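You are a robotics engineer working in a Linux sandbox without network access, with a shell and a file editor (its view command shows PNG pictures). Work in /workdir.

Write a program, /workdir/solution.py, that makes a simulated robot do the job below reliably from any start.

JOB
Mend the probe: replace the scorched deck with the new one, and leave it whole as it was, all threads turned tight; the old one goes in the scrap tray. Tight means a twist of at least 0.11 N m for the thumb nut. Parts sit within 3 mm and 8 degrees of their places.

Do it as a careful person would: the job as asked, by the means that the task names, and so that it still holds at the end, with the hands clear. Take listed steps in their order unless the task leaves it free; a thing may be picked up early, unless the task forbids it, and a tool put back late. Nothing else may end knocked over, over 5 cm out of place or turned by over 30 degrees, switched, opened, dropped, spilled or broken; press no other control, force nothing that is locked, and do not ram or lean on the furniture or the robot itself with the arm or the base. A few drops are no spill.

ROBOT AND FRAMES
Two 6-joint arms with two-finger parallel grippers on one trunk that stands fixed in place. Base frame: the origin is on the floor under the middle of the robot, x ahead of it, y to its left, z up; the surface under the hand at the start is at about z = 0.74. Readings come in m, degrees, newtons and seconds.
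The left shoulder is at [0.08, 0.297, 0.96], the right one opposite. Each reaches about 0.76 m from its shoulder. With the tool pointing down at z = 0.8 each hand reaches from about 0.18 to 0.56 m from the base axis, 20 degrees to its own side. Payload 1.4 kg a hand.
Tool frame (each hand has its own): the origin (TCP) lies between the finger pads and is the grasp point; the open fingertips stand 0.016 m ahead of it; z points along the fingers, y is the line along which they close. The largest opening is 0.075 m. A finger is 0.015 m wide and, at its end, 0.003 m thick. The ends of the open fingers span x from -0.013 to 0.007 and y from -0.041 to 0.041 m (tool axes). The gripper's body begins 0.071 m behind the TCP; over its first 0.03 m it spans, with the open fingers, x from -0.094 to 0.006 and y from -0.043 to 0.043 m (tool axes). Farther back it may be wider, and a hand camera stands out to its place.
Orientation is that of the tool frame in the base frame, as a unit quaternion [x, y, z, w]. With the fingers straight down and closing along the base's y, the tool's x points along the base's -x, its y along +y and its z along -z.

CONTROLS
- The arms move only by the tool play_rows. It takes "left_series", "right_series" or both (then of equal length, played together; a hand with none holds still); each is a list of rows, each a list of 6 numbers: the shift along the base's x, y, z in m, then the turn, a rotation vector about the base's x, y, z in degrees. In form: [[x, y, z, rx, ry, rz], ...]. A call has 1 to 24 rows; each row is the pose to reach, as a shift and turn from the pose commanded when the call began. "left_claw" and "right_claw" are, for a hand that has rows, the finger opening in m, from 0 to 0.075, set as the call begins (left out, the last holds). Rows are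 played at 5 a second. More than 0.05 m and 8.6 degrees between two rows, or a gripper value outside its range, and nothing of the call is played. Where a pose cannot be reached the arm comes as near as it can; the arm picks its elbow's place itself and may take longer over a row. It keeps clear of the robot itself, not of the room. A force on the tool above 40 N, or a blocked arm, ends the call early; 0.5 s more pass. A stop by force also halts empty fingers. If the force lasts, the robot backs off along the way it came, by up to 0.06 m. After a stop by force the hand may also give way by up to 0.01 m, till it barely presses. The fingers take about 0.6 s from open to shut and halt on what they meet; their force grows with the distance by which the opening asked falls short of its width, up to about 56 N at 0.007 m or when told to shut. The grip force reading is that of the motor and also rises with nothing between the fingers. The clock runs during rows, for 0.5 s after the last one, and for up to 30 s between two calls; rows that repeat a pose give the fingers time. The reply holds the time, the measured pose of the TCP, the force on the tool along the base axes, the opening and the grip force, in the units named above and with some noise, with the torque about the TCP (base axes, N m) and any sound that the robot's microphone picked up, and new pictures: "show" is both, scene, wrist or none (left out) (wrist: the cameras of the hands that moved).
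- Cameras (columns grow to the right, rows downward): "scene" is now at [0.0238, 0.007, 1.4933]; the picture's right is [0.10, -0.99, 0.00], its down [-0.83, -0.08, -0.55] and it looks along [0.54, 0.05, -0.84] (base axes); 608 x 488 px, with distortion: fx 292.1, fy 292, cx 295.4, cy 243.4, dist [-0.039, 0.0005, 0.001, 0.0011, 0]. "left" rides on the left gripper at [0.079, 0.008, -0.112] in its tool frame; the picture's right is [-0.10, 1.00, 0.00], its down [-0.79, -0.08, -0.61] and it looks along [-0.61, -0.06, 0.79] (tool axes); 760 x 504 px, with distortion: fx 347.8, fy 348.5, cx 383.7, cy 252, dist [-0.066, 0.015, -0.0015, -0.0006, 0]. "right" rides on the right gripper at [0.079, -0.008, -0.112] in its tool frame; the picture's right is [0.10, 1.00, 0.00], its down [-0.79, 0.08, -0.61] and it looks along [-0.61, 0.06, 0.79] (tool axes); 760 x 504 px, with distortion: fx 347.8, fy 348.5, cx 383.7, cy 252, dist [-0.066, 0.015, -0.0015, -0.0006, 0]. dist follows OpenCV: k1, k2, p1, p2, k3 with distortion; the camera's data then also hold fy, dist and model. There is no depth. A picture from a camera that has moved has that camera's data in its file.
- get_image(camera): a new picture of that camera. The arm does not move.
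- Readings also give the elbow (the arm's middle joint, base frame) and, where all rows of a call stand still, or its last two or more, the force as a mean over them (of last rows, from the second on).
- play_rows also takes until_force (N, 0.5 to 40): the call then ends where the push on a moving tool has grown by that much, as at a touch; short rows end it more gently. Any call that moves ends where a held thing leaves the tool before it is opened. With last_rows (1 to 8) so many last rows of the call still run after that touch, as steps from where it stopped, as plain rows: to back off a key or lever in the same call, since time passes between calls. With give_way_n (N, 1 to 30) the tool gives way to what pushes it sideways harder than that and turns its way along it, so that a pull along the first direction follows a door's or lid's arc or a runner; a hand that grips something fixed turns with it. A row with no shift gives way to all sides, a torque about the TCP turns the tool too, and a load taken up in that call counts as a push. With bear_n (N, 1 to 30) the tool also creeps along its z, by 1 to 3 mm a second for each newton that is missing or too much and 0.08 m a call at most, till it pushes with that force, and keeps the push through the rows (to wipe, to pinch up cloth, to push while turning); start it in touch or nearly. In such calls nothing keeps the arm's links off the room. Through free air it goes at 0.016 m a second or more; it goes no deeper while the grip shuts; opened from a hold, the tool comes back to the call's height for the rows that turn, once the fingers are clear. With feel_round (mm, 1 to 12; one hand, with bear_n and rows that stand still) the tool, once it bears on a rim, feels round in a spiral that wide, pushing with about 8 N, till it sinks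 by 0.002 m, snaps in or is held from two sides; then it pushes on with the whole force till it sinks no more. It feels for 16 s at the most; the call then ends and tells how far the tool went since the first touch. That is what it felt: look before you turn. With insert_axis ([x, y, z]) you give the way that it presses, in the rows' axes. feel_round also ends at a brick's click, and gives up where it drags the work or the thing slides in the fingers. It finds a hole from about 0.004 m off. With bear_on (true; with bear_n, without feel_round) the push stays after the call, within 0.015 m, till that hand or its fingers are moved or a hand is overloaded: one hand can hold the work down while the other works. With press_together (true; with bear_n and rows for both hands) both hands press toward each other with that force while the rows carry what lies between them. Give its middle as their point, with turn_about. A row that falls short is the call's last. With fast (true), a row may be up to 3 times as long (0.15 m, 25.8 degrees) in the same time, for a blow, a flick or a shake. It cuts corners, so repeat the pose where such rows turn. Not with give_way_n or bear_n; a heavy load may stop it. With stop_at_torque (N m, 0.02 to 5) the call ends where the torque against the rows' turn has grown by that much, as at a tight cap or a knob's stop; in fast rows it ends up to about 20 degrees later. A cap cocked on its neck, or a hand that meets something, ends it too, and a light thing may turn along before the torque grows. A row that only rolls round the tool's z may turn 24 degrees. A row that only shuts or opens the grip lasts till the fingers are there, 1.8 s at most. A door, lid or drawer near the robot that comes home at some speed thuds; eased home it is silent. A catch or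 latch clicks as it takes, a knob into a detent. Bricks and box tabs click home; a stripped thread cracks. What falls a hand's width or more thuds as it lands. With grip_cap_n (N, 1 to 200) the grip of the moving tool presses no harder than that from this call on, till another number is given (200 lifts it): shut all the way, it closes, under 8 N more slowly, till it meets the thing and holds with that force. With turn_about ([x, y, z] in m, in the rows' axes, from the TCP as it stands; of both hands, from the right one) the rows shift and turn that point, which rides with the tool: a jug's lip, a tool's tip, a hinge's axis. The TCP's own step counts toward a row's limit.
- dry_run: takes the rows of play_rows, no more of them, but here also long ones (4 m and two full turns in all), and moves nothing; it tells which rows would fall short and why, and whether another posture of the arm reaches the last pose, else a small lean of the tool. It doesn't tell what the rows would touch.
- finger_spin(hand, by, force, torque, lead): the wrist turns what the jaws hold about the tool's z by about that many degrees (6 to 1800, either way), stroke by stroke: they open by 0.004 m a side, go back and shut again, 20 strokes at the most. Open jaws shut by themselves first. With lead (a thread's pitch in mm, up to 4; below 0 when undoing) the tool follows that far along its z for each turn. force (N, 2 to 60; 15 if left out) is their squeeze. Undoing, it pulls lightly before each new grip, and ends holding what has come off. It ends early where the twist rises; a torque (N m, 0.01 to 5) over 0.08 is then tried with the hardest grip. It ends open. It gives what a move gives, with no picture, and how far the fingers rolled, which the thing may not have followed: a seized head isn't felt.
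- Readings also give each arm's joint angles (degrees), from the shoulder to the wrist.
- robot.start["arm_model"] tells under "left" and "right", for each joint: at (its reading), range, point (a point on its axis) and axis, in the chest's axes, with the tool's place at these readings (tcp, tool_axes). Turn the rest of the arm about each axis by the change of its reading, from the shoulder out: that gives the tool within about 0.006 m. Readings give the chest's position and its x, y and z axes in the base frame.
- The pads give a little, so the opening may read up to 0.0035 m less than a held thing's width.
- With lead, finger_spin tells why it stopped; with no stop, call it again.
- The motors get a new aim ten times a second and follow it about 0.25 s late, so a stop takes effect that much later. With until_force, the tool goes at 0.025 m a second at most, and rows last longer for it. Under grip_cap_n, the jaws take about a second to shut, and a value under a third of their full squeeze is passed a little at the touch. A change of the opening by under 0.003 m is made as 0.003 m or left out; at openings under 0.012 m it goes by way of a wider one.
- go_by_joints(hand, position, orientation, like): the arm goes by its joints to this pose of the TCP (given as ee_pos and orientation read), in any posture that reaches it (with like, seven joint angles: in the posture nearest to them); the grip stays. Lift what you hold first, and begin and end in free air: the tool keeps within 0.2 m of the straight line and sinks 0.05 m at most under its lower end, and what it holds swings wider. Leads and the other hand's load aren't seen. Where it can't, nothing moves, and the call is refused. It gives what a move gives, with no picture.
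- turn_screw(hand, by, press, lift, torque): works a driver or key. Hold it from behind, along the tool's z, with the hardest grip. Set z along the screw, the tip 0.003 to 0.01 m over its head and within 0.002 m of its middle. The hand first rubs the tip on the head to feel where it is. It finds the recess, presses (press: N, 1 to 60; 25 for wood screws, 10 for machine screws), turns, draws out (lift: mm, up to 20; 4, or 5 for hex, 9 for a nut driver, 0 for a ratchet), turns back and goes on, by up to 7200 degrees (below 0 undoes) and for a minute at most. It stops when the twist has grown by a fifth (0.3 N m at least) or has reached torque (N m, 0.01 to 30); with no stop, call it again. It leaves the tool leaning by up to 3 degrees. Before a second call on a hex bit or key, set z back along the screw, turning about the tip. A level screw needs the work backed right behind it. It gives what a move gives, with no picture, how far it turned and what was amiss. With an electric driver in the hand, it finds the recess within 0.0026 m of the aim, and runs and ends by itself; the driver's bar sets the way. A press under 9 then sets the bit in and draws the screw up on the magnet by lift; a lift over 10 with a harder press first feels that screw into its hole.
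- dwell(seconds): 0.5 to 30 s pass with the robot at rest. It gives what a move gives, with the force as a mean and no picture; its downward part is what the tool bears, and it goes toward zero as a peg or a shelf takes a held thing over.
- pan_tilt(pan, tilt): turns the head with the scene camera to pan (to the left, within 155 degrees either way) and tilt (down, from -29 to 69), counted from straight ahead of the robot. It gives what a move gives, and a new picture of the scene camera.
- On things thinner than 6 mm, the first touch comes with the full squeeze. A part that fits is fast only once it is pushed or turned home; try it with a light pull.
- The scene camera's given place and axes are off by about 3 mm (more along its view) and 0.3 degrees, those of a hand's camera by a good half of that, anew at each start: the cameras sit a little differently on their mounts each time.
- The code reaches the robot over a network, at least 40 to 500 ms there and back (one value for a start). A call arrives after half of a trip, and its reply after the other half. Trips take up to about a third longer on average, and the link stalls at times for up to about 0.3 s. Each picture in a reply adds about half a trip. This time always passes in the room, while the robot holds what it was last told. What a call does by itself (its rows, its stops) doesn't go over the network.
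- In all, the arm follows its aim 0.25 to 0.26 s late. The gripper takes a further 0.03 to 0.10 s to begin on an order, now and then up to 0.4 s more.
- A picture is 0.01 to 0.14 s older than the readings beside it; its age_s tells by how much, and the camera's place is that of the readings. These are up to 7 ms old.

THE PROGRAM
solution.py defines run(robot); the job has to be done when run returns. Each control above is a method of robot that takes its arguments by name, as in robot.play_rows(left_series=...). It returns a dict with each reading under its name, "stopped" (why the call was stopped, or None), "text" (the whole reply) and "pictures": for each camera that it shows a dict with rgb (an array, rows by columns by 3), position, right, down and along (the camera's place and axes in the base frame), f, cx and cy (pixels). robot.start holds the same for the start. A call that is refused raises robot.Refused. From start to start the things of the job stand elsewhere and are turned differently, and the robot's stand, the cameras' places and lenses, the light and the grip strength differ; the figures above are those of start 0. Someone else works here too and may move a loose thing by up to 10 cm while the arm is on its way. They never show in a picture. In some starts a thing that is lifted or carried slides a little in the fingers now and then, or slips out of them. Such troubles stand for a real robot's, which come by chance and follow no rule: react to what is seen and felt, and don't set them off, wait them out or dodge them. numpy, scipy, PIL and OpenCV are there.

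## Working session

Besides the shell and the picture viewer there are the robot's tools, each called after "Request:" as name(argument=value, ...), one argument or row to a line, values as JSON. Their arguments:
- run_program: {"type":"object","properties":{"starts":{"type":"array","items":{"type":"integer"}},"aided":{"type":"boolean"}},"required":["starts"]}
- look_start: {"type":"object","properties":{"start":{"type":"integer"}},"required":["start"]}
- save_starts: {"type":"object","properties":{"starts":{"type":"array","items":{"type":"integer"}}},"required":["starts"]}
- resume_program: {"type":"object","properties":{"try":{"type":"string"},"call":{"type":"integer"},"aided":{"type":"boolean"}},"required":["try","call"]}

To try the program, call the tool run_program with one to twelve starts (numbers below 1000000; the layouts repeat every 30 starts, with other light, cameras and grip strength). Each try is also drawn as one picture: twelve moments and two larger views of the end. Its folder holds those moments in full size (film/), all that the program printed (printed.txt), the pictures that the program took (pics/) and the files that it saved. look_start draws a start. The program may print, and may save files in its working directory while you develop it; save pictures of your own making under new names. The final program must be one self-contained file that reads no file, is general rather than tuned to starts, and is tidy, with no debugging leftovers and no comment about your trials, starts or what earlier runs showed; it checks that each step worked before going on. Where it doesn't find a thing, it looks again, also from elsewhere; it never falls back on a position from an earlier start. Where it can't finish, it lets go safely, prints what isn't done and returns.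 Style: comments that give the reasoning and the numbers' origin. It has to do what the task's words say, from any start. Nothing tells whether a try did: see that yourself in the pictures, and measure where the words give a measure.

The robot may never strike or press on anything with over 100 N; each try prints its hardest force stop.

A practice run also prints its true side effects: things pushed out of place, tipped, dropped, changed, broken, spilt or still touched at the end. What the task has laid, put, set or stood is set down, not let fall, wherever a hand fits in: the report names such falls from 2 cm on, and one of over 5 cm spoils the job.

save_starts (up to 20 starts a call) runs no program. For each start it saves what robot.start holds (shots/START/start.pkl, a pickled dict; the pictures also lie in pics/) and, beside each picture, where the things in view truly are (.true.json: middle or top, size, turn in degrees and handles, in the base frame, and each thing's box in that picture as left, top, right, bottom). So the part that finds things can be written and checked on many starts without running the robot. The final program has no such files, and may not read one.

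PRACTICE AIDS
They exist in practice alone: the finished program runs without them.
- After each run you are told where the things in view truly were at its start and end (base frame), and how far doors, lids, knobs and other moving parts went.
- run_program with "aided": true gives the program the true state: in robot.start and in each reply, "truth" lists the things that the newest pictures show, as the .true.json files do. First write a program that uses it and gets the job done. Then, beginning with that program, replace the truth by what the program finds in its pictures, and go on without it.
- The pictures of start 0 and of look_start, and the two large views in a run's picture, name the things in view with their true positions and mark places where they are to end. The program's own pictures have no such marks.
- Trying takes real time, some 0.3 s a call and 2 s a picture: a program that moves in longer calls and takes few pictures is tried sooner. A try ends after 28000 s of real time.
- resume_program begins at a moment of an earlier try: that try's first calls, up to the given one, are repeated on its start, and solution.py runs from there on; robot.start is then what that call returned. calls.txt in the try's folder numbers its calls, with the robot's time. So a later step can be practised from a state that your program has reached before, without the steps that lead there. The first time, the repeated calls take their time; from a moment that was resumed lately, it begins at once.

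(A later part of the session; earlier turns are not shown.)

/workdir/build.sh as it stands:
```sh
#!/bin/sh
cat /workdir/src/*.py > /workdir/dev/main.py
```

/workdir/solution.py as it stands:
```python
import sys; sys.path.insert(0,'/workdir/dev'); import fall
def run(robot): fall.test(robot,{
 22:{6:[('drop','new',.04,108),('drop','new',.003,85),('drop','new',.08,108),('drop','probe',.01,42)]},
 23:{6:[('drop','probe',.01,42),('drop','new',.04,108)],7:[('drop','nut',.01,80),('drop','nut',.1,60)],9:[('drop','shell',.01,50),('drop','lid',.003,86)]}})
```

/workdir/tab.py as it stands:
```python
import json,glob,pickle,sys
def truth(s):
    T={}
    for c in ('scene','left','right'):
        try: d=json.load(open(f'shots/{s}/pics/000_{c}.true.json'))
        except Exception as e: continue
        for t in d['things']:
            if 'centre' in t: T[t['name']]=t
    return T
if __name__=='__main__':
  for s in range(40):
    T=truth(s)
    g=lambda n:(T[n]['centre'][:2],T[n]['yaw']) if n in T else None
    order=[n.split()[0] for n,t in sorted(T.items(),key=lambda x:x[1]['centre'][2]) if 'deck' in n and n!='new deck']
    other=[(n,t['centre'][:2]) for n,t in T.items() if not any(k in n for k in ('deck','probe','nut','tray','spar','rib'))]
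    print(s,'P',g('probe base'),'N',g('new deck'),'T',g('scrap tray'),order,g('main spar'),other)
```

```bash
cd /workdir && sed -n 1,290p src/g_job.py
```

```text
# ---------------------------------------------------------------------------------------------
# The job
# ---------------------------------------------------------------------------------------------

STROKE = 108  # degrees to either side; the wrist rolls 118
UNDO, DO_UP = 1, -1  # the thread is right-handed: 0.8 mm a turn, 5 mm long
# Where the two hands meet, for a left working arm: well within both arms' reach, clear of the trunk, and
# so high that the camera under the level hand passes over the tray.
MEETING, LIFT = np.array([0.35, 0.21]), 0.1
TIGHT, TIGHTEN_TO = 0.11, 0.19  # N m; the readings scatter by 0.03, hence the margin


class Job(Bench):
    origin = spot = None  # where the probe stood, and where it is worked on
    caught = None  # a part that has slipped and hangs on top of the key rod or of the decks
    hands_together = False

    # ----- Where the probe stands

    def find_things(self):
        missing = [self.probe, self.tray, self.new]
        for pan in (0, 20, -20):
            missing = missing and self.survey(missing, pan)
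        for thing in missing:
            self.search(thing)
        self.origin = self.probe.p

    def choose_spot(self):
        """Choose the working arm and the probe's place: that arm lifts straight up over the rod only within
        0.33 m of its shoulder."""
        probe, rest = self.probe, self.others(self.probe)
        self.worker, self.helper = sorted(self.arms, key=lambda arm: apart(probe.p, arm.shoulder))
        spots = np.vstack([probe.p, self.table.spots(probe.radius + 0.012)])
        near = apart(spots, self.worker.shoulder)
        gap = np.min([thing.gap(spots) for thing in rest], axis=0)
        fit = (near > 0.22) & (near < 0.33) & (gap > probe.radius + 0.03)
        cost = apart(spots, probe.p) / 0.2 + abs(near - 0.29) / 0.08 + np.maximum(0.12 - gap, 0) / 0.02

        def bother(p):
            """What it costs to get at the new deck and the tray, with the probe standing at p."""
            origin, probe.p = probe.p, p
            grip, drop = self.best_grip(self.new, self.new.p, 0, anyhow), min(self.tray_drops().values())
            probe.p = origin
            return min(grip[0] if grip else 20, 20) + min(drop, 20)

        least = bother(None)
        best = cheapest(list(zip(cost[fit], spots[fit])), lambda p: 0.5 * (bother(p) - least))
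        if best is None:
            raise Trouble("there is no free place to work on the probe")
        self.spot = best[1]
        log("SPOT", self.worker.side, self.spot * 1e3, "cost %.1f" % best[0])

    def move_probe(self, p):
        """Carry the probe by its nut, without turning it, and low, so that it would stay upright if it slipped."""
        probe, start = self.probe, at(self.probe.p)
        if apart(start, p) < 0.005 and probe in self.on_table:
            return

        def goal(arm, pitch, twist):
            swing = wrap(-twist - arm.bearing(p))
            turn = abs(swing - np.clip(swing, -95, 95))
            return turn / 10 + hindrance(arm, probe, p, np.clip(swing, -95, 95), pitch, self.others(probe))

        arm = self.fetch(probe, goal)
        heading = arm.bearing(p) + np.clip(wrap(-arm.held_as()[1] - arm.bearing(p)), -95, 95)
        start = at(probe.p)
        way = np.linspace(start, p, 20)
        clear = (all(thing.gap(way).min() > probe.radius + 0.02 for thing in self.others(probe))
                 and (self.table.room(way[apart(way, start) > 0.1]) > probe.radius).all())
        height = (0.018 if clear else self.tray.top + 0.02) * UP
        log("CARRY", p * 1e3, heading, height)
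        self.see_held(arm, arm.go(*arm.holding(start + height, heading_of(arm.R)), step=0.01, look=True))
        self.see_held(arm, arm.go(*arm.holding(p + height, heading), look=True))
        self.set_down(arm, p, heading)

    def calibrate(self):
        """Four looks at the standing probe, from all round, show most of the arm's errors."""
        arm, probe = self.worker, self.probe
        for swing in (100, 35, -35, -100):
            R = orient(arm.bearing(probe.p) + swing)
            self.locate(arm, self.travel(arm, at(probe.p, 0.165), R, opening=self.nut.opening, look=True), probe)
        log("CALIBRATED", deg(arm.x[:9]))

    # ----- The nut

    def see_nut(self, view):
        """Find the probe under the open hand; returns by how much the nut stands above the lid."""
        probe = self.probe
        fit = Fit(view, probe.shape(), probe.p, np.eye(3), (3, 4, 1.5, 1), (16, 6))
        note(view, fit, "lid", probe.p)
        if fit.good < 0.5:
            raise Lost(probe)
        if probe in self.on_table:
            self.worker.watched = None
            self.worker.learn(view, fit, probe)
        # In the other hand it may lean, and then it is the place straight under the nut that counts.
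        probe.p = at(fit.p) if probe in self.on_table else fit.p + ROD_TOP * (fit.R[:, 2] - UP)
        nut = Fit(view, Shape().ring(11.7, 126).ring(2.8, 126), fit.p + 0.0025 * UP, fit.R, (0.3, 3, 0.01, 0.01), (8, 3))
        note(view, nut, "nut", fit.p)
        if nut.good < 0.5:
            raise Trouble("the nut is not on the rod")
        log("   RISE %.2f" % ((nut.p - fit.p) @ fit.R[:, 2] * 1e3))
        return (nut.p - fit.p) @ fit.R[:, 2]

    def over_nut(self, swing):
        """Bring the open hand over the nut, swung so far from straight out; returns the nut's rise."""
        R = orient(self.worker.bearing(self.probe.p) + swing)
        return self.see_nut(self.travel(self.worker, at(self.probe.p, 0.16), R, opening=self.nut.opening, look=True))

    def strokes(self, way):
        """Turn the nut with the probe on the table, pressing down so that the base does not turn along.
        Yields the nut's rise before each stroke."""
        arm, shift, rise = self.worker, np.zeros(3), self.over_nut(-way * STROKE)
        start, end = arm.bearing(self.probe.p) + way * STROKE * np.array([-1, 1])
        yield rise
        arm.settle(grip_point(self.probe, self.probe.p, orient(start)), orient(start))
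        for k in range(20):  # eleven strokes are the whole thread
            press = 13 if way == UNDO and rise < 0.0005 else 8
            aims, last = arm.roll(np.r_[self.probe.p[:2], arm.p[2]], start, end, press)
            arm.play([arm.aim, arm.q, *aims, aims[-1], last], opening=0.0, squeeze=200, fast=True)
            p = grip_point(self.probe, self.probe.p, orient(start))
            aims, _ = arm.roll(p + shift, end, start, lift=0.003)
            view = arm.play([arm.aim, *aims], opening=self.nut.opening, fast=True, look=True)
            shift += 0.4 * (p - arm.p)
            rise = self.see_nut(view)
            yield rise
        raise Trouble("the nut does not follow the thread")

    def unscrew(self):
        for k, rise in enumerate(self.strokes(UNDO)):
            if k == 3 and rise < 0.0007:  # three strokes are 1.4 mm: the base turns along
                self.in_both_hands(UNDO)
                raise Trouble("the nut was too tight to be undone on the table")
            spare = spare + 1 if k and rise > 0.0044 else 0
            if spare > 2:
                return

    def screw_down(self):
        for rise in self.strokes(DO_UP):
            if rise < 0.0014:  # a stroke is 0.5 mm and must not meet the lid, or it spins the probe
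                return

    def take_base(self):
        """The helper comes in level and takes the base of the lifted probe, which it sees from the side."""
        arm, (p, R) = self.helper, self.worker.carried()
        shape = Shape().solid(29, 0, 30).ring(29, 0, DARK).ring(29, 30).flank(29, 0, 30, DARK).flank(29, 0, 30, DARK)
        for part in (self.new, *self.decks, self.lid):
            r, z0, z1 = np.array([part.radius, part.seat, part.seat + part.face]) / MM
            shape.solid(r, z0, z1).ring(r, z0).ring(r, z1).flank(r, z0, z1)
        level = orient(arm.bearing(p), 80)
        arm.travel(p + 0.013 * UP - 0.12 * level[:, 2], level, self.travel_height(arm), opening=0.075)
        self.hands_together = True
        # This arm's errors are not measured, so the first look may be 30 mm and 6 degrees off.
        shifts, doubt, spans = lattice([0], [-18, 0, 18], [-18, 0, 18]) * MM @ turned(arm.bearing(p)).T, (10, 8, 4, 1), (24, 8)
        for back in (0.07, 0.04, 0.015, 0.0):
            turn = rot(np.cross(UP, R[:, 2])) @ level
            tcp = p + 0.013 * R[:, 2] - turn @ [-0.002, 0, 0.008 + back]
            view = arm.go(tcp, turn, step=0.012, look=True)
            if norm(arm.p - tcp) > 0.008:
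                raise Trouble("the other hand does not get to the base")
            fit = max((Fit(view, shape, p + shift, R, doubt, spans) for shift in shifts), key=lambda fit: fit.good)
            note(view, fit, "base", p)
            if fit.good > 0.5:
                p, R, shifts, doubt, spans = fit.p, fit.R, [0], (4, 4, 1, 1), (16, 5)
            elif back > 0.03:  # closer than that the hand shades the probe, and the last fit will do
                raise Trouble("the other hand does not see the probe")
        arm.relax(6, opening=0.0, squeeze=40)
        log("   helper shut", arm.opening)
        if not arm.grips(2 * self.probe.radius):
            raise Trouble("the other hand missed the base")

    def regrip(self, heading):
        """With the base in the other hand: let go of the nut, turn back to this heading, and take it anew."""
        arm, probe = self.worker, self.probe
        p, probe.p = arm.p, arm.carried()[0]
        for lift in (0.003, 0.02, 0.02):
            arm.relax(3, opening=self.nut.opening)
            view = arm.play(arm.roll(p + lift * UP, heading_of(arm.R), heading)[0], fast=True, look=True)
            with suppress(Trouble):
                self.see_nut(view)
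            arm.settle(grip_point(probe, probe.p, orient(heading)), orient(heading), 0.002, 0.002)
            arm.relax(5, opening=0.0)
            arm.note_grip(probe.p, np.eye(3))
            if arm.grips(self.nut.width):
                return
        raise Trouble("the fingers missed the nut")

    def wring(self, start, end):
        """Turn the nut against the other hand, feeling the twist in both wrists; returns the last twist."""
        arm, way, twists = self.worker, np.sign(end - start), [0.0]
        self.helper.relax(load=WEIGHT)
        arm.load = 0
        for stroke in range(9 if way == DO_UP else 1):  # nine strokes are 3 mm of thread
            if stroke:
                self.regrip(start)
            p, heading = arm.p, start
            while abs(end - heading) > 4:
                step = way * min(24 if max(twists[-2:]) < 0.09 or way == UNDO else 10, abs(end - heading))
                aims, _ = arm.roll(p, heading, heading + step)
                arm.play(aims[1:] + aims[-1:] * 2)
                self.helper.read(arm.reply)
                heading += step
                twists.append(way * (self.helper.torque[2] - arm.torque[2]) / 2)
                log("   twist %.0f %.3f" % (heading - start, twists[-1]), arm.torque, self.helper.torque, "lag %.2f" % deg(arm.aim[5] - arm.q[5]), (arm.p - p) * 1e3, truth("base", "nut"))
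                if abs(wrap(heading_of(arm.R) - heading)) > 12:  # 0.4 N m would hold it back by 3 degrees
                    raise Trouble("the wrist does not follow")
                # A long turn at one twist is the fingers slipping on the nut: they give no more.
                if way == DO_UP and (np.mean(twists[-2:]) > TIGHTEN_TO or sum(np.array(twists) > TIGHT + 0.03) > 12):
                    return np.mean(twists[-2:])
        return np.mean(twists[-2:])

    def part_hands(self):
        """The helper lets go of the base and backs off, but not before the other hand has the nut."""
        worker, helper = self.worker, self.helper
        if helper.grips(2 * self.probe.radius) and not worker.grips(self.nut.width):
            self.regrip(worker.bearing(worker.p))
        worker.relax(load=WEIGHT)
        helper.relax(4, opening=0.075)
        back = helper.p - 0.1 * helper.R[:, 2]
        if helper.reach(back, helper.R) is not None:  # else it has not come near yet
            helper.go(back)
        self.hands_together = False

    def in_both_hands(self, way):
        """The table's friction holds the base against no more than about 0.1 N m, and a hand that lies level
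        can't get down to it there. So one hand lifts the probe by the nut, and the other holds the base."""
        arm, meeting = self.worker, at(MEETING * [1, self.worker.outward], LIFT)
        # The stroke is short on the inner side, where the hand's body would pass close over the other hand.
        swings = sorted(arm.outward * np.array([STROKE, -48]))[::way]
        self.over_nut(swings[0])
        self.spot = at(self.probe.p)
        self.close_on(arm, self.probe, orient(arm.bearing(self.spot) + swings[0]), self.see_nut)
        self.see_held(arm, arm.go(arm.p + LIFT * UP, step=0.012, look=True))
        start, end = arm.bearing(meeting) + swings
        self.see_held(arm, arm.go(*arm.holding(meeting, start), look=True))
        self.take_base()
        twist = self.wring(start, end)
        self.part_hands()
        self.lower_probe(arm, self.spot)
        return twist

    def lower_probe(self, arm, p):
        """Bring the held probe over p at the height that it has, and stand it there."""
        self.rest(arm.other)
        heading = heading_of(arm.R) + arm.bearing(p) - arm.bearing(arm.p)
        arm.go(*arm.holding(np.r_[p[:2], arm.carried()[0][2]], heading))
        self.see_held(arm, arm.go(*arm.holding(p + 0.012 * UP, heading), step=0.015, look=True))
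        self.set_down(arm, p, heading)

    def tighten(self):
        if self.in_both_hands(DO_UP) < TIGHT + 0.02:
            raise Trouble("the nut does not come tight")

    # ----- Parts off and on

    def see_probe(self, view):
        """A close look past what the hand holds; returns how far the probe is off the table."""
        fit = Fit(view, self.probe.shape(), self.probe.p, np.eye(3), (3, 1.5, 0.3, 1))
        note(view, fit, "probe", self.probe.p)
        if fit.good < 0.4:
            raise Lost(self.probe)
        self.probe.p = at(fit.p)
        return fit.p[2] - TABLE

    def slide(self, height, heading, step=0.005, look=False):
        """Move the held part along the rod; returns by how much it stays above that height."""
        arm = self.worker
        p, R = arm.holding(at(self.probe.p, height), heading)
        view = arm.go(p, R, step=step, look=look)
        log("   slide %.0f" % (height * 1e3), (arm.p - p) * 1e3, arm.force)
        if look:
            self.see_held(arm, view)
            if self.see_probe(view) > 0.003:
                raise Trouble(f"the probe comes up with the {arm.held.name}")
        return arm.p[2] - p[2]

    def wiggle(self, heading):
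        """Circle round the rod, barely bearing down, so that a rim that has caught on a deck slips off it."""
        arm = self.worker
        p, R = arm.holding(at(self.probe.p), heading)
        middle = np.r_[p[:2], arm.p[2] - 0.001]
        arm.play(arm.lead(arm.path((middle + turned(yaw) @ [0.002, 0, 0], R) for yaw in range(0, 361, 60))))

    def take_off(self, part):
        log("OFF", part.name)
        arm, heading = self.worker, self.worker.bearing(self.probe.p)
        level, self.caught = KEY_TOP if part is self.caught else part.seat, None
        part.p, R = at(self.probe.p, level), orient(heading, part.pitch)
```

```bash
cd /workdir && sed -n 290,560p src/g_job.py; cat dev/drv.py dev/release.py
```

```text
        part.p, R = at(self.probe.p, level), orient(heading, part.pitch)
        p = grip_point(part, part.p, R)

        def look(view):
            if part is self.old:  # soot hides its edges and its marks, so go by the base and the other decks
                self.locate(arm, view, self.probe, 0.015)
                part.p, part.R = at(self.probe.p, level), turned(self.decks[0].home)
            else:
                self.locate(arm, view, part, 0.015, level)

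        look(self.travel(arm, np.r_[p[:2], max(p[2] + 0.035, TABLE + 0.15)], R, opening=part.opening, look=True))
        # Under these two lies something at least as wide, which the fingertips must not catch.
        self.close_on(arm, part, R, look, 0.002 * (part in (self.lid, self.old)))
        if part is self.lid and arm.p[2] < grip_point(part, part.p, R)[2]:
            self.release(arm)
            self.stack.append(part)
            raise Trouble("the fingers may have caught the shell too")
        if part is not self.nut and part.home is None:
            part.home = yaw_of(part.R)
        try:
            heights = np.linspace(level + 0.008, ROD_TOP + 0.008, int((ROD_TOP - level) / 0.035) + 2)
            for height in heights:
                self.slide(height, heading, 0.008, look=True)
        except Trouble:
            if part is self.nut and arm.opening > part.width - 0.005:  # it is still on the thread
                self.slide(part.seat - 0.002, heading)
                self.release(arm)
                self.stack.append(part)
            raise

    def onto_probe(self, part):
        """The goal of a part that is to go on: held as it came off, and so turned that the wrist has room."""
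        def goal(arm, pitch, twist):
            swing = 0 if part.home is None else abs(wrap(part.home - twist - arm.bearing(self.probe.p)))
            return swing / 45 if arm is self.worker and abs(pitch - part.pitch) < 5 and swing < 75 else np.inf
        return goal

    def put_on(self, part):
        arm = self.fetch(part, self.onto_probe(part))
        log("ON", part.name)
        heading = arm.bearing(self.probe.p) if part.home is None else part.home - arm.held_as()[1]
        # The clear shell's height is seen only to 3 mm, so it hovers higher. The top deck is level with the key rod.
        mouth, hover = (KEY_TOP, 0.006) if part is self.shell else (ROD_TOP, 0.003)
        view = self.travel(arm, *arm.holding(at(self.probe.p, ROD_TOP + 0.02), heading), look=True)
        self.see_held(arm, view)
        self.see_probe(view)
        for _ in range(6):
            for _ in range(3):
                arm.settle(*arm.holding(at(self.probe.p, mouth + hover), heading), 0.0008)
                view = arm.hold(look=True)
                self.see_held(arm, view)
                self.see_probe(view)
                log("   off", (part.p - at(self.probe.p, mouth)) * 1e3)
                if apart(part.p, self.probe.p) < 0.001:
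                    break
            if self.slide(mouth - 0.007, heading) < 0.003:
                break
            self.slide(mouth + 0.01, heading, look=True)
        else:
            raise Trouble(f"the {part.name} does not go over the rod")
        if part.keyed:
            heading = part.home - arm.held_as()[1]
            for turn in (0, 4, -4, 8, -8, 12, -12):  # the key hole has 2 degrees of play each way
                self.slide(KEY_TOP + 0.003, heading + turn, 0.008)
                if self.slide(KEY_TOP - 0.007, heading + turn) < 0.003:
                    heading += turn
                    break
            else:
                self.slide(ROD_TOP + 0.01, heading, 0.008, look=True)
                self.park(arm, self.onto_probe(part))  # on the table its key hole is looked for anew
                raise Trouble(f"the {part.name} does not take the key rod")
        height = arm.carried()[0][2] - TABLE
        for level in np.linspace(height, part.seat - 0.003, int(abs(height - part.seat) / 0.015) + 2)[1:]:
            for _ in range(3):
                if self.slide(level, heading, 0.006) < 0.006:
                    break
                self.wiggle(heading)
            else:
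                raise Trouble(f"the {part.name} sticks")
        self.release(arm)
        self.stack.append(part)
        if part.keyed:
            self.key_at(yaw_of(part.R))
        view = arm.go(np.r_[arm.p[:2], max(TABLE + 0.15, arm.p[2] + 0.03)], look=True)
        if self.locate(arm, view, part, 0.012, part.seat) > 0.004:
            raise Trouble(f"the {part.name} is not down on its seat")

    def key_at(self, yaw):
        for deck in (self.new, *self.decks):
            deck.home = yaw

    def remove(self, part):
        if part in self.stack:
            if part is self.nut:
                self.unscrew()
            self.take_off(part)
        if part is not self.old and self.worker.held is part:
            self.park(self.worker, self.onto_probe(part))
            if part.keyed:  # on the probe the rod may have hidden its key hole; on the table it is in plain sight
                part.home = self.worker.bearing(self.probe.p) + yaw_of(part.R) - heading_of(self.worker.R)
        if part is self.decks[0]:  # all decks sit on one key rod: take the middle one of the three yaws
            self.key_at(min((deck.home for deck in self.decks),
                            key=lambda yaw: sum(abs(wrap(deck.home - yaw)) for deck in self.decks)))

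    def refit(self, part):
        if part in self.stack:  # it fell down the rod or was let go too high: take it up again
            self.take_off(part)
        self.put_on(part)

    # ----- The two decks

    def bring_near(self):
        """Stand the new deck where it can be taken for the probe, while there is still room to move."""
        goal = self.onto_probe(self.new)
        grip = self.new in self.on_table and self.best_grip(self.new, self.new.p, 0, goal)
        if not grip or grip[0] > 1.5:
            self.park(self.fetch(self.new, anyhow), goal)

    def tray_drop(self, arm, pitch):
        """The cheapest (cost, place in the tray's frame, swing) to stand the old deck in the tray."""
        def surcharge(offset, swing):
            p = at(self.tray.p + self.tray.R @ offset, self.tray.floor)
            return hindrance(arm, self.old, p, swing, pitch, self.others(self.old), self.old.width + 0.01)

        return cheapest([(norm(offset) / 0.04 + abs(swing) / 90, offset, swing) for swing in SWINGS[:5]
                         for offset in MM * lattice([-26, -13, 0, 13, 26], [-11, 0, 11], [0])], surcharge) or [np.inf]

    def tray_drops(self):
        return {(arm, pitch): self.tray_drop(arm, pitch)[0] for arm in self.arms for pitch in (self.old.pitch, *PITCHES)}

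    def scrap(self):
        old, tray, drops = self.old, self.tray, self.tray_drops()
        if old in self.on_table and tray.contains(old):
            return
        arm = self.fetch(old, lambda arm, pitch, twist: drops[arm, min((old.pitch, *PITCHES), key=lambda p: abs(p - pitch))])
        for look in (True, False):
            _, *drop = self.tray_drop(arm, arm.held_as()[0])
            if not drop:
                raise Trouble("the scrap tray is out of reach")
            p = at(tray.p + tray.R @ drop[0], tray.floor)
            heading = arm.bearing(p) + drop[1]
            log("SCRAP", arm.side, drop, p * 1e3)
            if look:
                view = self.travel(arm, *arm.holding(p + 0.06 * UP, heading), look=True)
            else:
                view = arm.go(*arm.holding(p + 0.035 * UP, heading), look=True)
            self.see_held(arm, view)
            self.locate(arm, view, tray)
        self.set_down(arm, at(tray.p + tray.R @ drop[0], tray.floor), heading, opening=old.width + 0.01)
        if not tray.contains(old):
            raise Trouble("the scorched deck is not in the tray")

    # ----- All in order

    def fell_on_rod(self, arm, part):
        """Whether a part that has left the fingers over the probe is on it, on its seat or caught higher up."""
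        if part is self.probe or apart(part.p, self.probe.p) > 0.01:
            return False
        if part.p[2] < TABLE + ROD_TOP - 0.004 and part.seat > KEY_TOP or part.p[2] < TABLE + KEY_TOP - 0.004:
            return True
        view = arm.go(np.r_[arm.p[:2], max(arm.p[2] + 0.01, TABLE + 0.165)], look=True)
        levels = np.array([part.seat, max(part.seat, KEY_TOP)])
        fit = max((find_thing(view, part, 0.008, level, arm.doubt(part.p), lambda p: True) for level in levels),
                  key=lambda fit: fit.good)
        note(view, fit, "dropped " + part.name, part.p)
        if fit.good < 0.5 or apart(fit.p, self.probe.p) > 0.008:
            return False
        self.caught = part if np.abs(fit.p[2] - TABLE - levels).argmin() else None
        return True

    def recover(self, trouble):
        """Take stock after a step has failed: what has left the fingers, and where and how things lie now."""
        lost = [trouble.thing] if isinstance(trouble, Lost) else []
        reply = self.robot.dwell(seconds=1)
        for arm in self.arms:
            arm.read(reply)
        if self.hands_together:
            self.part_hands()
        for arm in self.arms:
            part, arm.watched = arm.held, None
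            if part is not None and arm.opening < part.width - 0.005:
                self.release(arm)
                if self.fell_on_rod(arm, part):
                    self.stack.append(part)
                else:
                    part.p, part.R, part.fallen = at(part.p), turned(yaw_of(part.R)), True
                    self.on_table.append(part)
                    lost.append(part)
            if arm.held is self.probe and not self.probe.fallen:
                p = arm.carried()[0]
                self.lower_probe(arm, self.spot if p[2] > TABLE + 0.03 else at(p))
            arm.rise(self.travel_height(arm))
        for thing in lost:
            self.search(self.probe if thing in self.stack else thing)
        for part in [*self.on_table, *(arm.held for arm in self.arms if arm.held is not None)]:
            if part is self.old and self.tray.contains(part):  # there it may lie as it likes
                part.fallen = False
            if part.fallen:
                self.stand_up(part)

    def attempt(self, step, *arguments):
        """Each step starts from the state that it finds, so it can simply be tried again."""
        trouble = None
        for _ in range(6):
            try:
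                if trouble is not None:
                    self.recover(trouble)
                return step(*arguments)
            except (Trouble, self.robot.Refused) as error:
                trouble = error
                print(f"Trouble: {trouble}")
                log("TROUBLE", trouble)
        raise Trouble(str(trouble))

    def steps(self):
        upper = [*self.decks, self.shell, self.lid, self.nut]
        yield "find the probe, the new deck and the tray", self.find_things
        yield "choose a place to work", self.choose_spot
        yield "bring the probe near", self.move_probe, self.spot
        yield "measure the arm's errors", self.calibrate
        yield "look over the table", self.survey, []
        yield "lay the new deck ready", self.bring_near
        for part in [*upper[::-1], self.old]:
            yield f"take off the {part.name}", self.remove, part
        yield "put the scorched deck in the tray", self.scrap
        for part in [self.new, *upper]:
            yield f"put on the {part.name}", self.refit, part
        yield "screw the nut down", self.screw_down
        yield "tighten the nut", self.tighten
        yield "put the probe back", self.move_probe, self.origin

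    def finish(self):
        """Put down whatever is still held, and take the hands away."""
        for arm in self.arms:
            with suppress(Trouble, self.robot.Refused):
                self.recover(None)
                if arm.held is not None:
                    self.park(arm, anyhow)
            with suppress(Trouble, self.robot.Refused):
                self.rest(arm)


def run(robot):
    job = Job(robot)
    for task, *step in job.steps():
        log("STEP", task)
        try:
            job.attempt(*step)
        except Trouble as trouble:
            print(f"Not done: could not {task} ({trouble}), nor what comes after it.")
            break
    else:
        print("Done: the new deck is in, the nut is tight and the scorched deck is in the tray.")
    job.finish()
"""dev driver: logs to files, dumps states for resuming"""
import sys,pickle,time,os,gzip,glob,traceback,numpy as np,cv2
sys.path.insert(0,'/workdir/dev')
import main as M
from main import *
np.set_printoptions(precision=2,suppress=True,linewidth=200)
class S: job=None;base=0;calls=0;t=0;T={};n=0;w0=time.time();fresh=set()
NAMES={'probe':'probe base','shell':'probe shell','lid':'probe lid','nut':'thumb nut'}
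def log(*a):
    with open('log.txt','a') as f: print('[%d %.0f]'%(S.calls,S.t),*a,file=f)
def truth(*names):
    return [(t['centre'][2],t['yaw']) for n,t in S.T.items() if any(k in n for k in names) and n in S.fresh]
def draw(v,f,size=320,pad=14,tag=''):
    e=f.edges
    if e.count<12: return np.zeros((size,size,3),np.uint8)
    uv=e.uv;c=(uv.min(0)+uv.max(0))/2;h=(uv.max(0)-uv.min(0)).max()/2+pad;z=size/2/h
    A=np.array([[z,0,size/2-z*c[0]],[0,z,size/2-z*c[1]]]);im=cv2.warpAffine(np.clip((v.img/255)**.7*255,0,255).astype(np.uint8),A,(size,size),flags=cv2.INTER_CUBIC)
    for p,m in zip(uv,getattr(e,'met',np.zeros(len(uv)))): cv2.circle(im,tuple(np.round(A@np.r_[p,1]).astype(int).tolist()),1,(0,255,255) if m else (255,0,255),-1)
    cv2.putText(im,'%s %.2f'%(tag,f.good),(3,14),0,.45,(255,255,0),1);return im
def note(view,fit,tag,guess):
    S.n+=1;os.makedirs('v',exist_ok=True)
    name=tag.split(' ',1)[-1] if ' ' in tag else 'probe';t=S.T.get(NAMES.get(name,name));tr=''
    if fit is not None and t is not None and t['name'] in S.fresh and tag!='nut':
        foot=np.r_[t['centre'][:2],t['foot_top_z'][0]];tr='| true err %s'%((fit.p-foot)*1e3).round(0)+' yaw %.0f tilt %s'%(wrap(yaw_of(fit.R)-t['yaw']),t['tilt'])
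    if fit is None: log('    #%d'%S.n,tag,'NONE')
    else:
        log('    #%d'%S.n,tag,(fit.p*1e3).round(1),'d',None if guess is None else ((fit.p-guess)*1e3).round(1),'tilt %.1f yaw %.0f good %.2f share %.2f'%(tilt_of(fit.R),yaw_of(fit.R),fit.good,fit.edges.share),tr)
        cv2.imwrite('v/%03d.jpg'%S.n,draw(view,fit,tag='%d %s'%(S.n,tag))[...,::-1])
    d=dict(view.__dict__);d['img']=(S.calls,view.img[::40,::40].astype(np.uint8));d['blocked']=view.blocked>0
    d['meta']=dict(good=fit and fit.good,stack=[p.name for p in S.job.stack] if S.job else None,true=t if tr else None)
    pickle.dump((d,tag,guess,fit and (fit.p,fit.R)),gzip.open('v/%03d.pkl'%S.n,'wb',1))
def load_view(path):
    d,tag,guess,pose=pickle.load(gzip.open(path));v=View.__new__(View);v.__dict__.update(d)
    if isinstance(v.img,tuple):
        c,small=v.img;ims=(cv2.imread(p)[...,::-1] for p in sorted(glob.glob(os.path.dirname(path)+'/../pics/*.png'),key=lambda p:abs(int(os.path.basename(p).split('_')[0])-c-1)))
        v.img=next(im for im in ims if im[::40,::40].shape==small.shape and (im[::40,::40]==small).all())
    v.img=v.img.astype(np.float32);v.blocked=v.blocked.astype(np.float32);return v,tag,guess,pose
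M.log,M.note,M.truth=log,note,truth
class Robot:
    def __init__(s,robot): s._r=robot;s.start=robot.start;s.Refused=robot.Refused;s._see(robot.start)
    def _see(s,r):
        S.t=r.get('time_s',S.t)
        if r.get('pictures'): S.fresh=set()
        for t in r.get('truth',[]) if r.get('pictures') else []:
            if 'centre' in t: S.T[t['name']]=t;S.fresh.add(t['name'])
    def __getattr__(s,n):
        f=getattr(s._r,n)
        def g(**kw):
            S.calls+=1
            try: r=f(**kw)
            except s.Refused as e: log('REFUSED',n,e);raise
            s._see(r)
            ex=[l[:200] for l in r.get('text','').split('\n') if l and not l.startswith(('left','right','chest','head','time_s')) and 'picture' not in l.lower()]
            if ex and n=='play_rows' or r.get('stopped'): log('   !!',ex,r.get('stopped'))
            with open('calls.pkl','ab') as fo: pickle.dump((S.calls,n,kw,{k:v for k,v in r.items() if k not in('pictures','text')}),fo)
            return r
        return g
def dump(job,k):
    rb=job.robot;job.robot=None;keep=[a.reply for a in job.arms]
    for a in job.arms: a.robot=a.reply=None
    os.makedirs('st',exist_ok=True);pickle.dump((job,S.calls,S.n),open('st/%d.pkl'%k,'wb'));job.robot=rb
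    for a,r in zip(job.arms,keep): a.robot,a.reply=rb,r
def drive(robot,resume=None,stop=None):
    robot=Robot(robot);first=0
    if resume:
        first=resume[1];job,S.calls,S.n=pickle.load(open('/workdir/runs/%s/st/%d.pkl'%resume,'rb'));job.robot=robot
        for a in job.arms: a.robot=robot;a.read(robot.start)
    else: job=Job(robot)
    S.job=job
    try:
        for k,(task,*step) in enumerate(job.steps()):
            if k<first: continue
            if stop is not None and k>=stop: print('stopped at',k,task);return job
            dump(job,k);log('STEP',k,task,'wall %.0f'%(time.time()-S.w0))
            try: job.attempt(*step)
            except Trouble as e: print('Not done',k,task,e);break
        else: print('Done t',S.t,'wall %.0f'%(time.time()-S.w0))
        job.finish()
    except Exception: log(traceback.format_exc());print(traceback.format_exc()[-600:])
    return job
"""src/*.py -> solution.py without the dev hooks"""
import glob,re,ast
text=''.join(open(f).read() for f in sorted(glob.glob('/workdir/src/*.py')))
lines=[l for l in text.split('\n') if not re.match(r'\s*(log|note)\(',l)]
out='\n'.join(lines)
out=re.sub(r'\n{4,}','\n\n\n',out).rstrip('\n')+'\n'
ast.parse(out)
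assert not re.search(r'\b(log|note|truth)\(',out.replace('np.log(','')),re.findall(r'.*\b(?:log|note|truth)\(.*',out)
open('/workdir/solution.py','w').write(out)
print(len(out.split('\n')),'lines; longest',max(map(len,out.split('\n'))))
```

```bash
cd /workdir && ./build.sh && cat dev/t7.py && time python3 dev/t7.py $(seq 0 29) 2>&1 | tail -70
```

```text
import sys,time,pickle,json;sys.path.insert(0,'/workdir/dev');sys.path.insert(0,'/workdir')
from drv import *
import tab
M.log=lambda *a:None;M.note=lambda *a:None
class Fake:
    def __init__(s,st): s.start=st
for s in map(int,sys.argv[1:]):
    st=pickle.load(open(f'/workdir/shots/{s}/start.pkl','rb'));J=Job(Fake(st));T=tab.truth(s)
    J.table=Table(View(st['pictures']['scene']))
    J.probe.p=at(T['probe base']['centre']);J.new.p=at(T['new deck']['centre']);J.new.R=turned(T['new deck']['yaw'])
    t=T.get('scrap tray') or {2:dict(centre=[.705,.065],yaw=50),5:dict(centre=[.65,.05],yaw=0)}[s%30];J.tray.p=at(t['centre']);J.tray.R=turned(t['yaw'])
    t0=time.process_time()
    try: J.choose_spot()
    except Trouble as e: print(s,e);continue
    t1=time.process_time();J.probe.p=J.spot
    g=J.best_grip(J.new,J.new.p,0,anyhow);d=J.tray_drops()
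    print(s,J.worker.side,J.spot[:2],'t %.1f %.1f'%(t1-t0,time.process_time()-t1),'new',g and (round(g[0],1),g[1].side,*g[2:]),'tray',{(a.side[0],p):round(float(c),1) for (a,p),c in d.items() if c<np.inf})
0 left [0.34 0.2 ] t 1.0 0.5 new (np.float64(2.8), 'right', 0, 15) tray {('l', 0): 0.8, ('l', 15): 0.6, ('l', 27): 0.7, ('l', 37): 0.8, ('l', 44): 1.5, ('l', 49): 1.9, ('r', 0): 3.4, ('r', 15): 0.9, ('r', 27): 1.0, ('r', 37): 1.6, ('r', 44): 2.2, ('r', 49): 2.6}
1 left [0.35 0.26] t 0.8 0.4 new (np.float64(0.5), 'left', -20, 0) tray {('l', 27): 2.5, ('l', 37): 1.3, ('l', 44): 1.9, ('l', 49): 2.3, ('r', 15): 2.1, ('r', 27): 0.6, ('r', 37): 0.9, ('r', 44): 1.6, ('r', 49): 2.0}
2 left [0.37 0.22] t 0.3 0.1 new (np.float64(3.2), 'left', -20, 49) tray {('l', 49): 3.5}
3 left [0.34 0.2 ] t 0.6 0.3 new (np.float64(0.8), 'left', -70, 0) tray {('l', 37): 1.8, ('l', 44): 2.0, ('l', 49): 2.4, ('r', 15): 0.6, ('r', 27): 0.5, ('r', 37): 0.6, ('r', 44): 1.3, ('r', 49): 1.7}
4 left [0.32 0.17] t 0.8 0.3 new (np.float64(0.0), 'left', 0, 0) tray {('l', 15): 2.1, ('l', 27): 0.8, ('l', 37): 1.0, ('l', 44): 1.7, ('l', 49): 2.1, ('r', -12): 3.6, ('r', 0): 0.6, ('r', 15): 0.3, ('r', 27): 0.4, ('r', 37): 0.6, ('r', 44): 1.3, ('r', 49): 1.6}
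5 left [0.35 0.29] t 0.4 0.2 new (np.float64(1.9), 'left', 0, 37) tray {('l', 37): 3.8, ('l', 44): 3.8, ('l', 49): 4.0}
6 left [0.35 0.28] t 0.9 0.4 new (np.float64(0.8), 'left', -70, 0) tray {('l', 15): 0.2, ('l', 27): 0.3, ('l', 37): 0.5, ('l', 44): 1.1, ('l', 49): 1.5, ('r', 0): 3.3, ('r', 15): 2.4, ('r', 27): 2.5, ('r', 37): 2.7, ('r', 44): 2.8, ('r', 49): 3.2}
7 left [0.35 0.31] t 0.8 0.4 new (np.float64(0.0), 'left', 0, 0) tray {('l', 15): 1.1, ('l', 27): 0.5, ('l', 37): 0.8, ('l', 44): 1.5, ('l', 49): 1.9, ('r', 27): 3.8, ('r', 37): 1.3, ('r', 44): 1.9, ('r', 49): 2.4}
8 left [0.35 0.37] t 0.5 0.2 new (np.float64(0.0), 'left', 0, 0) tray {('l', 15): 3.3, ('l', 27): 0.4, ('l', 37): 0.6, ('l', 44): 1.2, ('l', 49): 1.6, ('r', 49): 2.9}
9 left [0.34 0.2 ] t 0.9 0.4 new (np.float64(2.4), 'left', 0, 27) tray {('l', 37): 2.9, ('l', 44): 2.5, ('l', 49): 2.6, ('r', 15): 3.3, ('r', 27): 1.8, ('r', 37): 2.2, ('r', 44): 2.5, ('r', 49): 2.9}
10 left [0.35 0.34] t 1.0 0.5 new (np.float64(0.0), 'left', 0, 0) tray {('l', 15): 1.3, ('l', 27): 0.8, ('l', 37): 1.0, ('l', 44): 1.6, ('l', 49): 2.0, ('r', 15): 1.0, ('r', 27): 1.1, ('r', 37): 1.6, ('r', 44): 2.2, ('r', 49): 2.6}
11 left [0.32 0.17] t 0.8 0.4 new (np.float64(0.0), 'left', 0, 0) tray {('l', 15): 1.1, ('l', 27): 0.5, ('l', 37): 0.8, ('l', 44): 1.5, ('l', 49): 1.9, ('r', 27): 3.8, ('r', 37): 1.3, ('r', 44): 1.9, ('r', 49): 2.4}
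12 left [0.35 0.29] t 0.7 0.3 new (np.float64(0.0), 'left', 0, 0) tray {('l', 15): 0.5, ('l', 27): 0.5, ('l', 37): 0.7, ('l', 44): 1.5, ('l', 49): 1.8, ('r', 27): 3.9, ('r', 44): 3.4, ('r', 49): 3.2}
13 left [0.34 0.2 ] t 0.5 0.2 new (np.float64(0.8), 'left', 45, 0) tray {('l', 44): 2.8, ('l', 49): 2.7, ('r', 15): 0.3, ('r', 27): 0.4, ('r', 37): 0.6, ('r', 44): 1.3, ('r', 49): 1.6}
14 left [0.31 0.14] t 0.8 0.4 new (np.float64(0.0), 'left', 0, 0) tray {('l', 27): 0.7, ('l', 37): 1.1, ('l', 44): 1.7, ('l', 49): 2.1, ('r', 27): 0.9, ('r', 37): 1.2, ('r', 44): 1.8, ('r', 49): 2.2}
15 left [0.35 0.26] t 0.7 0.3 new (np.float64(1.8), 'left', 0, 37) tray {('l', 37): 0.8, ('l', 44): 1.1, ('l', 49): 1.5, ('r', 37): 1.7, ('r', 44): 2.0, ('r', 49): 2.4}
16 right [ 0.29 -0.11] t 0.6 0.3 new (np.float64(0.0), 'right', 0, 0) tray {('r', -12): 1.8, ('r', 0): 0.8, ('r', 15): 0.5, ('r', 27): 0.6, ('r', 37): 0.7, ('r', 44): 1.4, ('r', 49): 1.8}
17 left [0.32 0.17] t 0.7 0.3 new (np.float64(0.7), 'left', 0, 0) tray {('l', 37): 1.8, ('l', 44): 2.8, ('l', 49): 2.8, ('r', 15): 0.6, ('r', 27): 0.5, ('r', 37): 0.6, ('r', 44): 1.3, ('r', 49): 1.7}
18 left [0.35 0.26] t 0.6 0.2 new (np.float64(3.0), 'right', 20, 15) tray {('l', 37): 2.1, ('l', 44): 2.0, ('l', 49): 2.4, ('r', 49): 3.6}
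19 left [0.28 0.1 ] t 0.6 0.3 new (np.float64(0.8), 'left', 70, 0) tray {('l', 27): 3.8, ('l', 37): 4.3, ('l', 44): 3.6, ('l', 49): 3.3, ('r', 44): 2.1, ('r', 49): 2.1}
20 left [0.35 0.31] t 0.8 0.4 new (np.float64(0.1), 'left', 0, 0) tray {('l', 27): 0.7, ('l', 37): 1.1, ('l', 44): 1.7, ('l', 49): 2.1, ('r', 27): 0.9, ('r', 37): 1.2, ('r', 44): 2.1, ('r', 49): 2.5}
21 left [0.35 0.26] t 0.8 0.3 new (np.float64(0.5), 'left', 45, 0) tray {('l', 15): 0.2, ('l', 27): 0.2, ('l', 37): 0.4, ('l', 44): 1.1, ('l', 49): 1.4, ('r', 27): 1.8, ('r', 37): 1.7, ('r', 44): 3.0, ('r', 49): 3.5}
22 left [0.35 0.28] t 0.4 0.2 new (np.float64(0.1), 'left', 0, 0) tray {('l', 49): 3.0, ('r', 37): 3.6, ('r', 44): 1.6, ('r', 49): 1.7}
23 left [0.32 0.16] t 0.6 0.2 new (np.float64(0.8), 'left', 0, 15) tray {('l', -12): 1.7, ('l', 0): 0.6, ('l', 15): 0.3, ('l', 27): 0.5, ('l', 37): 0.6, ('l', 44): 1.4, ('l', 49): 1.7}
24 left [0.35 0.32] t 1.2 0.5 new (np.float64(0.5), 'left', 45, 0) tray {('l', -12): 1.7, ('l', 0): 0.6, ('l', 15): 0.3, ('l', 27): 0.4, ('l', 37): 0.6, ('l', 44): 1.3, ('l', 49): 1.6, ('r', -12): 3.4, ('r', 0): 2.2, ('r', 15): 1.5, ('r', 27): 1.6, ('r', 37): 2.1, ('r', 44): 2.4, ('r', 49): 2.8}
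25 left [0.35 0.29] t 0.8 0.4 new (np.float64(0.0), 'left', 0, 0) tray {('l', 15): 1.1, ('l', 27): 0.5, ('l', 37): 0.8, ('l', 44): 1.5, ('l', 49): 1.9, ('r', 27): 3.8, ('r', 37): 1.3, ('r', 44): 1.9, ('r', 49): 2.4}
26 left [0.37 0.21] t 0.8 0.4 new (np.float64(0.0), 'left', 0, 0) tray {('l', 27): 0.7, ('l', 37): 1.1, ('l', 44): 1.7, ('l', 49): 2.1, ('r', 27): 0.9, ('r', 37): 1.2, ('r', 44): 1.8, ('r', 49): 2.2}
27 left [0.35 0.26] t 1.1 0.5 new (np.float64(2.0), 'left', 0, 15) tray {('l', -12): 2.6, ('l', 0): 2.2, ('l', 15): 1.3, ('l', 27): 1.5, ('l', 37): 1.9, ('l', 44): 2.3, ('l', 49): 2.7, ('r', -12): 4.5, ('r', 0): 0.6, ('r', 15): 0.3, ('r', 27): 0.4, ('r', 37): 0.6, ('r', 44): 1.3, ('r', 49): 1.6}
28 left [0.31 0.16] t 0.8 0.4 new (np.float64(0.5), 'left', -45, 0) tray {('l', 27): 0.7, ('l', 37): 1.1, ('l', 44): 1.7, ('l', 49): 2.1, ('r', 27): 0.9, ('r', 37): 1.2, ('r', 44): 1.8, ('r', 49): 2.2}
29 left [0.35 0.32] t 1.0 0.5 new (np.float64(0.5), 'left', 45, 0) tray {('l', -12): 3.5, ('l', 0): 1.1, ('l', 15): 0.7, ('l', 27): 0.9, ('l', 37): 1.2, ('l', 44): 2.3, ('l', 49): 2.8, ('r', 0): 4.3, ('r', 15): 0.7, ('r', 27): 0.8, ('r', 37): 1.1, ('r', 44): 1.8, ('r', 49): 2.2}
real	0m33.926s
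user	0m37.847s
sys	0m0.387s
```

```bash
cd /workdir && python3 dev/release.py
```

```text
1815 lines; longest 127
```

Request:
run_program(
  starts=[24,25],
)

```text
start 24: the program ran to its end; ended at 738 s after 411 calls; force stops 0; side effects: none; picture: runs/032_start24/film.png
truly, at the start (base frame, m): probe base middle [0.553, 0.206, 0.802], turned -108.0 degrees; new deck middle [0.381, 0.178, 0.749], turned 1.0 degrees; camera deck middle [0.553, 0.206, 0.797], turned -108.0 degrees; compass deck middle [0.553, 0.206, 0.815], turned -108.0 degrees; radio deck middle [0.553, 0.206, 0.833], turned -108.0 degrees; probe shell middle [0.553, 0.206, 0.806], turned -108.0 degrees; probe lid middle [0.553, 0.206, 0.847], turned -108.0 degrees; thumb nut middle [0.553, 0.206, 0.859], turned -108.0 degrees; scorched deck middle [0.553, 0.206, 0.779], turned -108.0 degrees; scrap tray top [0.347, 0.053, 0.744], turned -108.0 degrees; scrap tray middle [0.347, 0.053, 0.752], turned -108.0 degrees; main spar middle [0.54, 0.497, 0.759], turned 0.0 degrees; rear spar middle [0.54, 0.533, 0.758], turned 0.0 degrees; spar rest middle [0.54, 0.515, 0.747], turned 0.0 degrees; servo rib middle [0.468, 0.594, 0.761], turned -90.0 degrees
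truly, at the end (base frame, m): probe base middle [0.558, 0.203, 0.802], turned -82.0 degrees; new deck middle [0.558, 0.203, 0.779], turned -82.0 degrees; camera deck middle [0.558, 0.203, 0.797], turned -83.0 degrees; compass deck middle [0.558, 0.203, 0.815], turned -82.0 degrees; radio deck middle [0.558, 0.203, 0.833], turned -81.0 degrees; probe shell middle [0.558, 0.203, 0.806], turned -82.0 degrees; probe lid middle [0.559, 0.203, 0.847], turned -82.0 degrees; thumb nut middle [0.558, 0.203, 0.859], turned -91.0 degrees; scorched deck middle [0.335, 0.058, 0.753], turned -130.0 degrees; scrap tray top [0.347, 0.053, 0.744], turned -108.0 degrees; servo rib middle [0.468, 0.594, 0.761], turned -90.0 degrees; rear spar middle [0.54, 0.533, 0.758], turned 0.0 degrees; main spar middle [0.542, 0.497, 0.759], turned 0.0 degrees; wing rib middle [0.467, 0.647, 0.76], turned -90.0 degrees; spar rest middle [0.54, 0.515, 0.747], turned 0.0 degrees; wing rib middle [0.472, 0.684, 0.762], turned -90.0 degrees
Done: the new deck is in, the nut is tight and the scorched deck is in the tray.

start 25: the program ran to its end; ended at 822 s after 413 calls; force stops 0; side effects: none; picture: runs/032_start25/film.png
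truly, at the start (base frame, m): probe base middle [0.569, 0.271, 0.802], turned -76.0 degrees; new deck middle [0.313, 0.093, 0.749], turned -15.0 degrees; camera deck middle [0.569, 0.271, 0.797], turned -76.0 degrees; compass deck middle [0.569, 0.271, 0.815], turned -76.0 degrees; radio deck middle [0.569, 0.271, 0.833], turned -76.0 degrees; probe shell middle [0.569, 0.271, 0.806], turned -76.0 degrees; probe lid middle [0.569, 0.271, 0.847], turned -76.0 degrees; thumb nut middle [0.569, 0.271, 0.859], turned -76.0 degrees; scorched deck middle [0.569, 0.271, 0.779], turned -76.0 degrees; scrap tray top [0.55, 0.06, 0.744], turned -90.0 degrees; scrap tray middle [0.55, 0.06, 0.752], turned -90.0 degrees; main spar middle [0.54, 0.547, 0.759], turned 0.0 degrees; rear spar middle [0.54, 0.583, 0.758], turned 0.0 degrees
truly, at the end (base frame, m): probe base middle [0.575, 0.28, 0.802], turned 30.0 degrees; new deck middle [0.575, 0.279, 0.779], turned 30.0 degrees; camera deck middle [0.575, 0.279, 0.797], turned 31.0 degrees; compass deck middle [0.575, 0.279, 0.815], turned 30.0 degrees; radio deck middle [0.574, 0.279, 0.833], turned 30.0 degrees; probe shell middle [0.575, 0.28, 0.806], turned 30.0 degrees; probe lid middle [0.574, 0.279, 0.847], turned 30.0 degrees; thumb nut middle [0.575, 0.28, 0.859], turned 152.0 degrees; scorched deck middle [0.548, 0.06, 0.753], turned -77.0 degrees; scrap tray top [0.55, 0.06, 0.744], turned -90.0 degrees; main spar middle [0.54, 0.547, 0.759], turned 0.0 degrees; servo rib middle [0.468, 0.644, 0.761], turned -90.0 degrees; rear spar middle [0.54, 0.583, 0.758], turned 0.0 degrees; wing rib middle [0.467, 0.697, 0.76], turned -90.0 degrees; spar rest middle [0.54, 0.565, 0.747], turned 0.0 degrees; rib holder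 middle [0.472, 0.705, 0.748], turned -90.0 degrees
Done: the new deck is in, the nut is tight and the scorched deck is in the tray.
```

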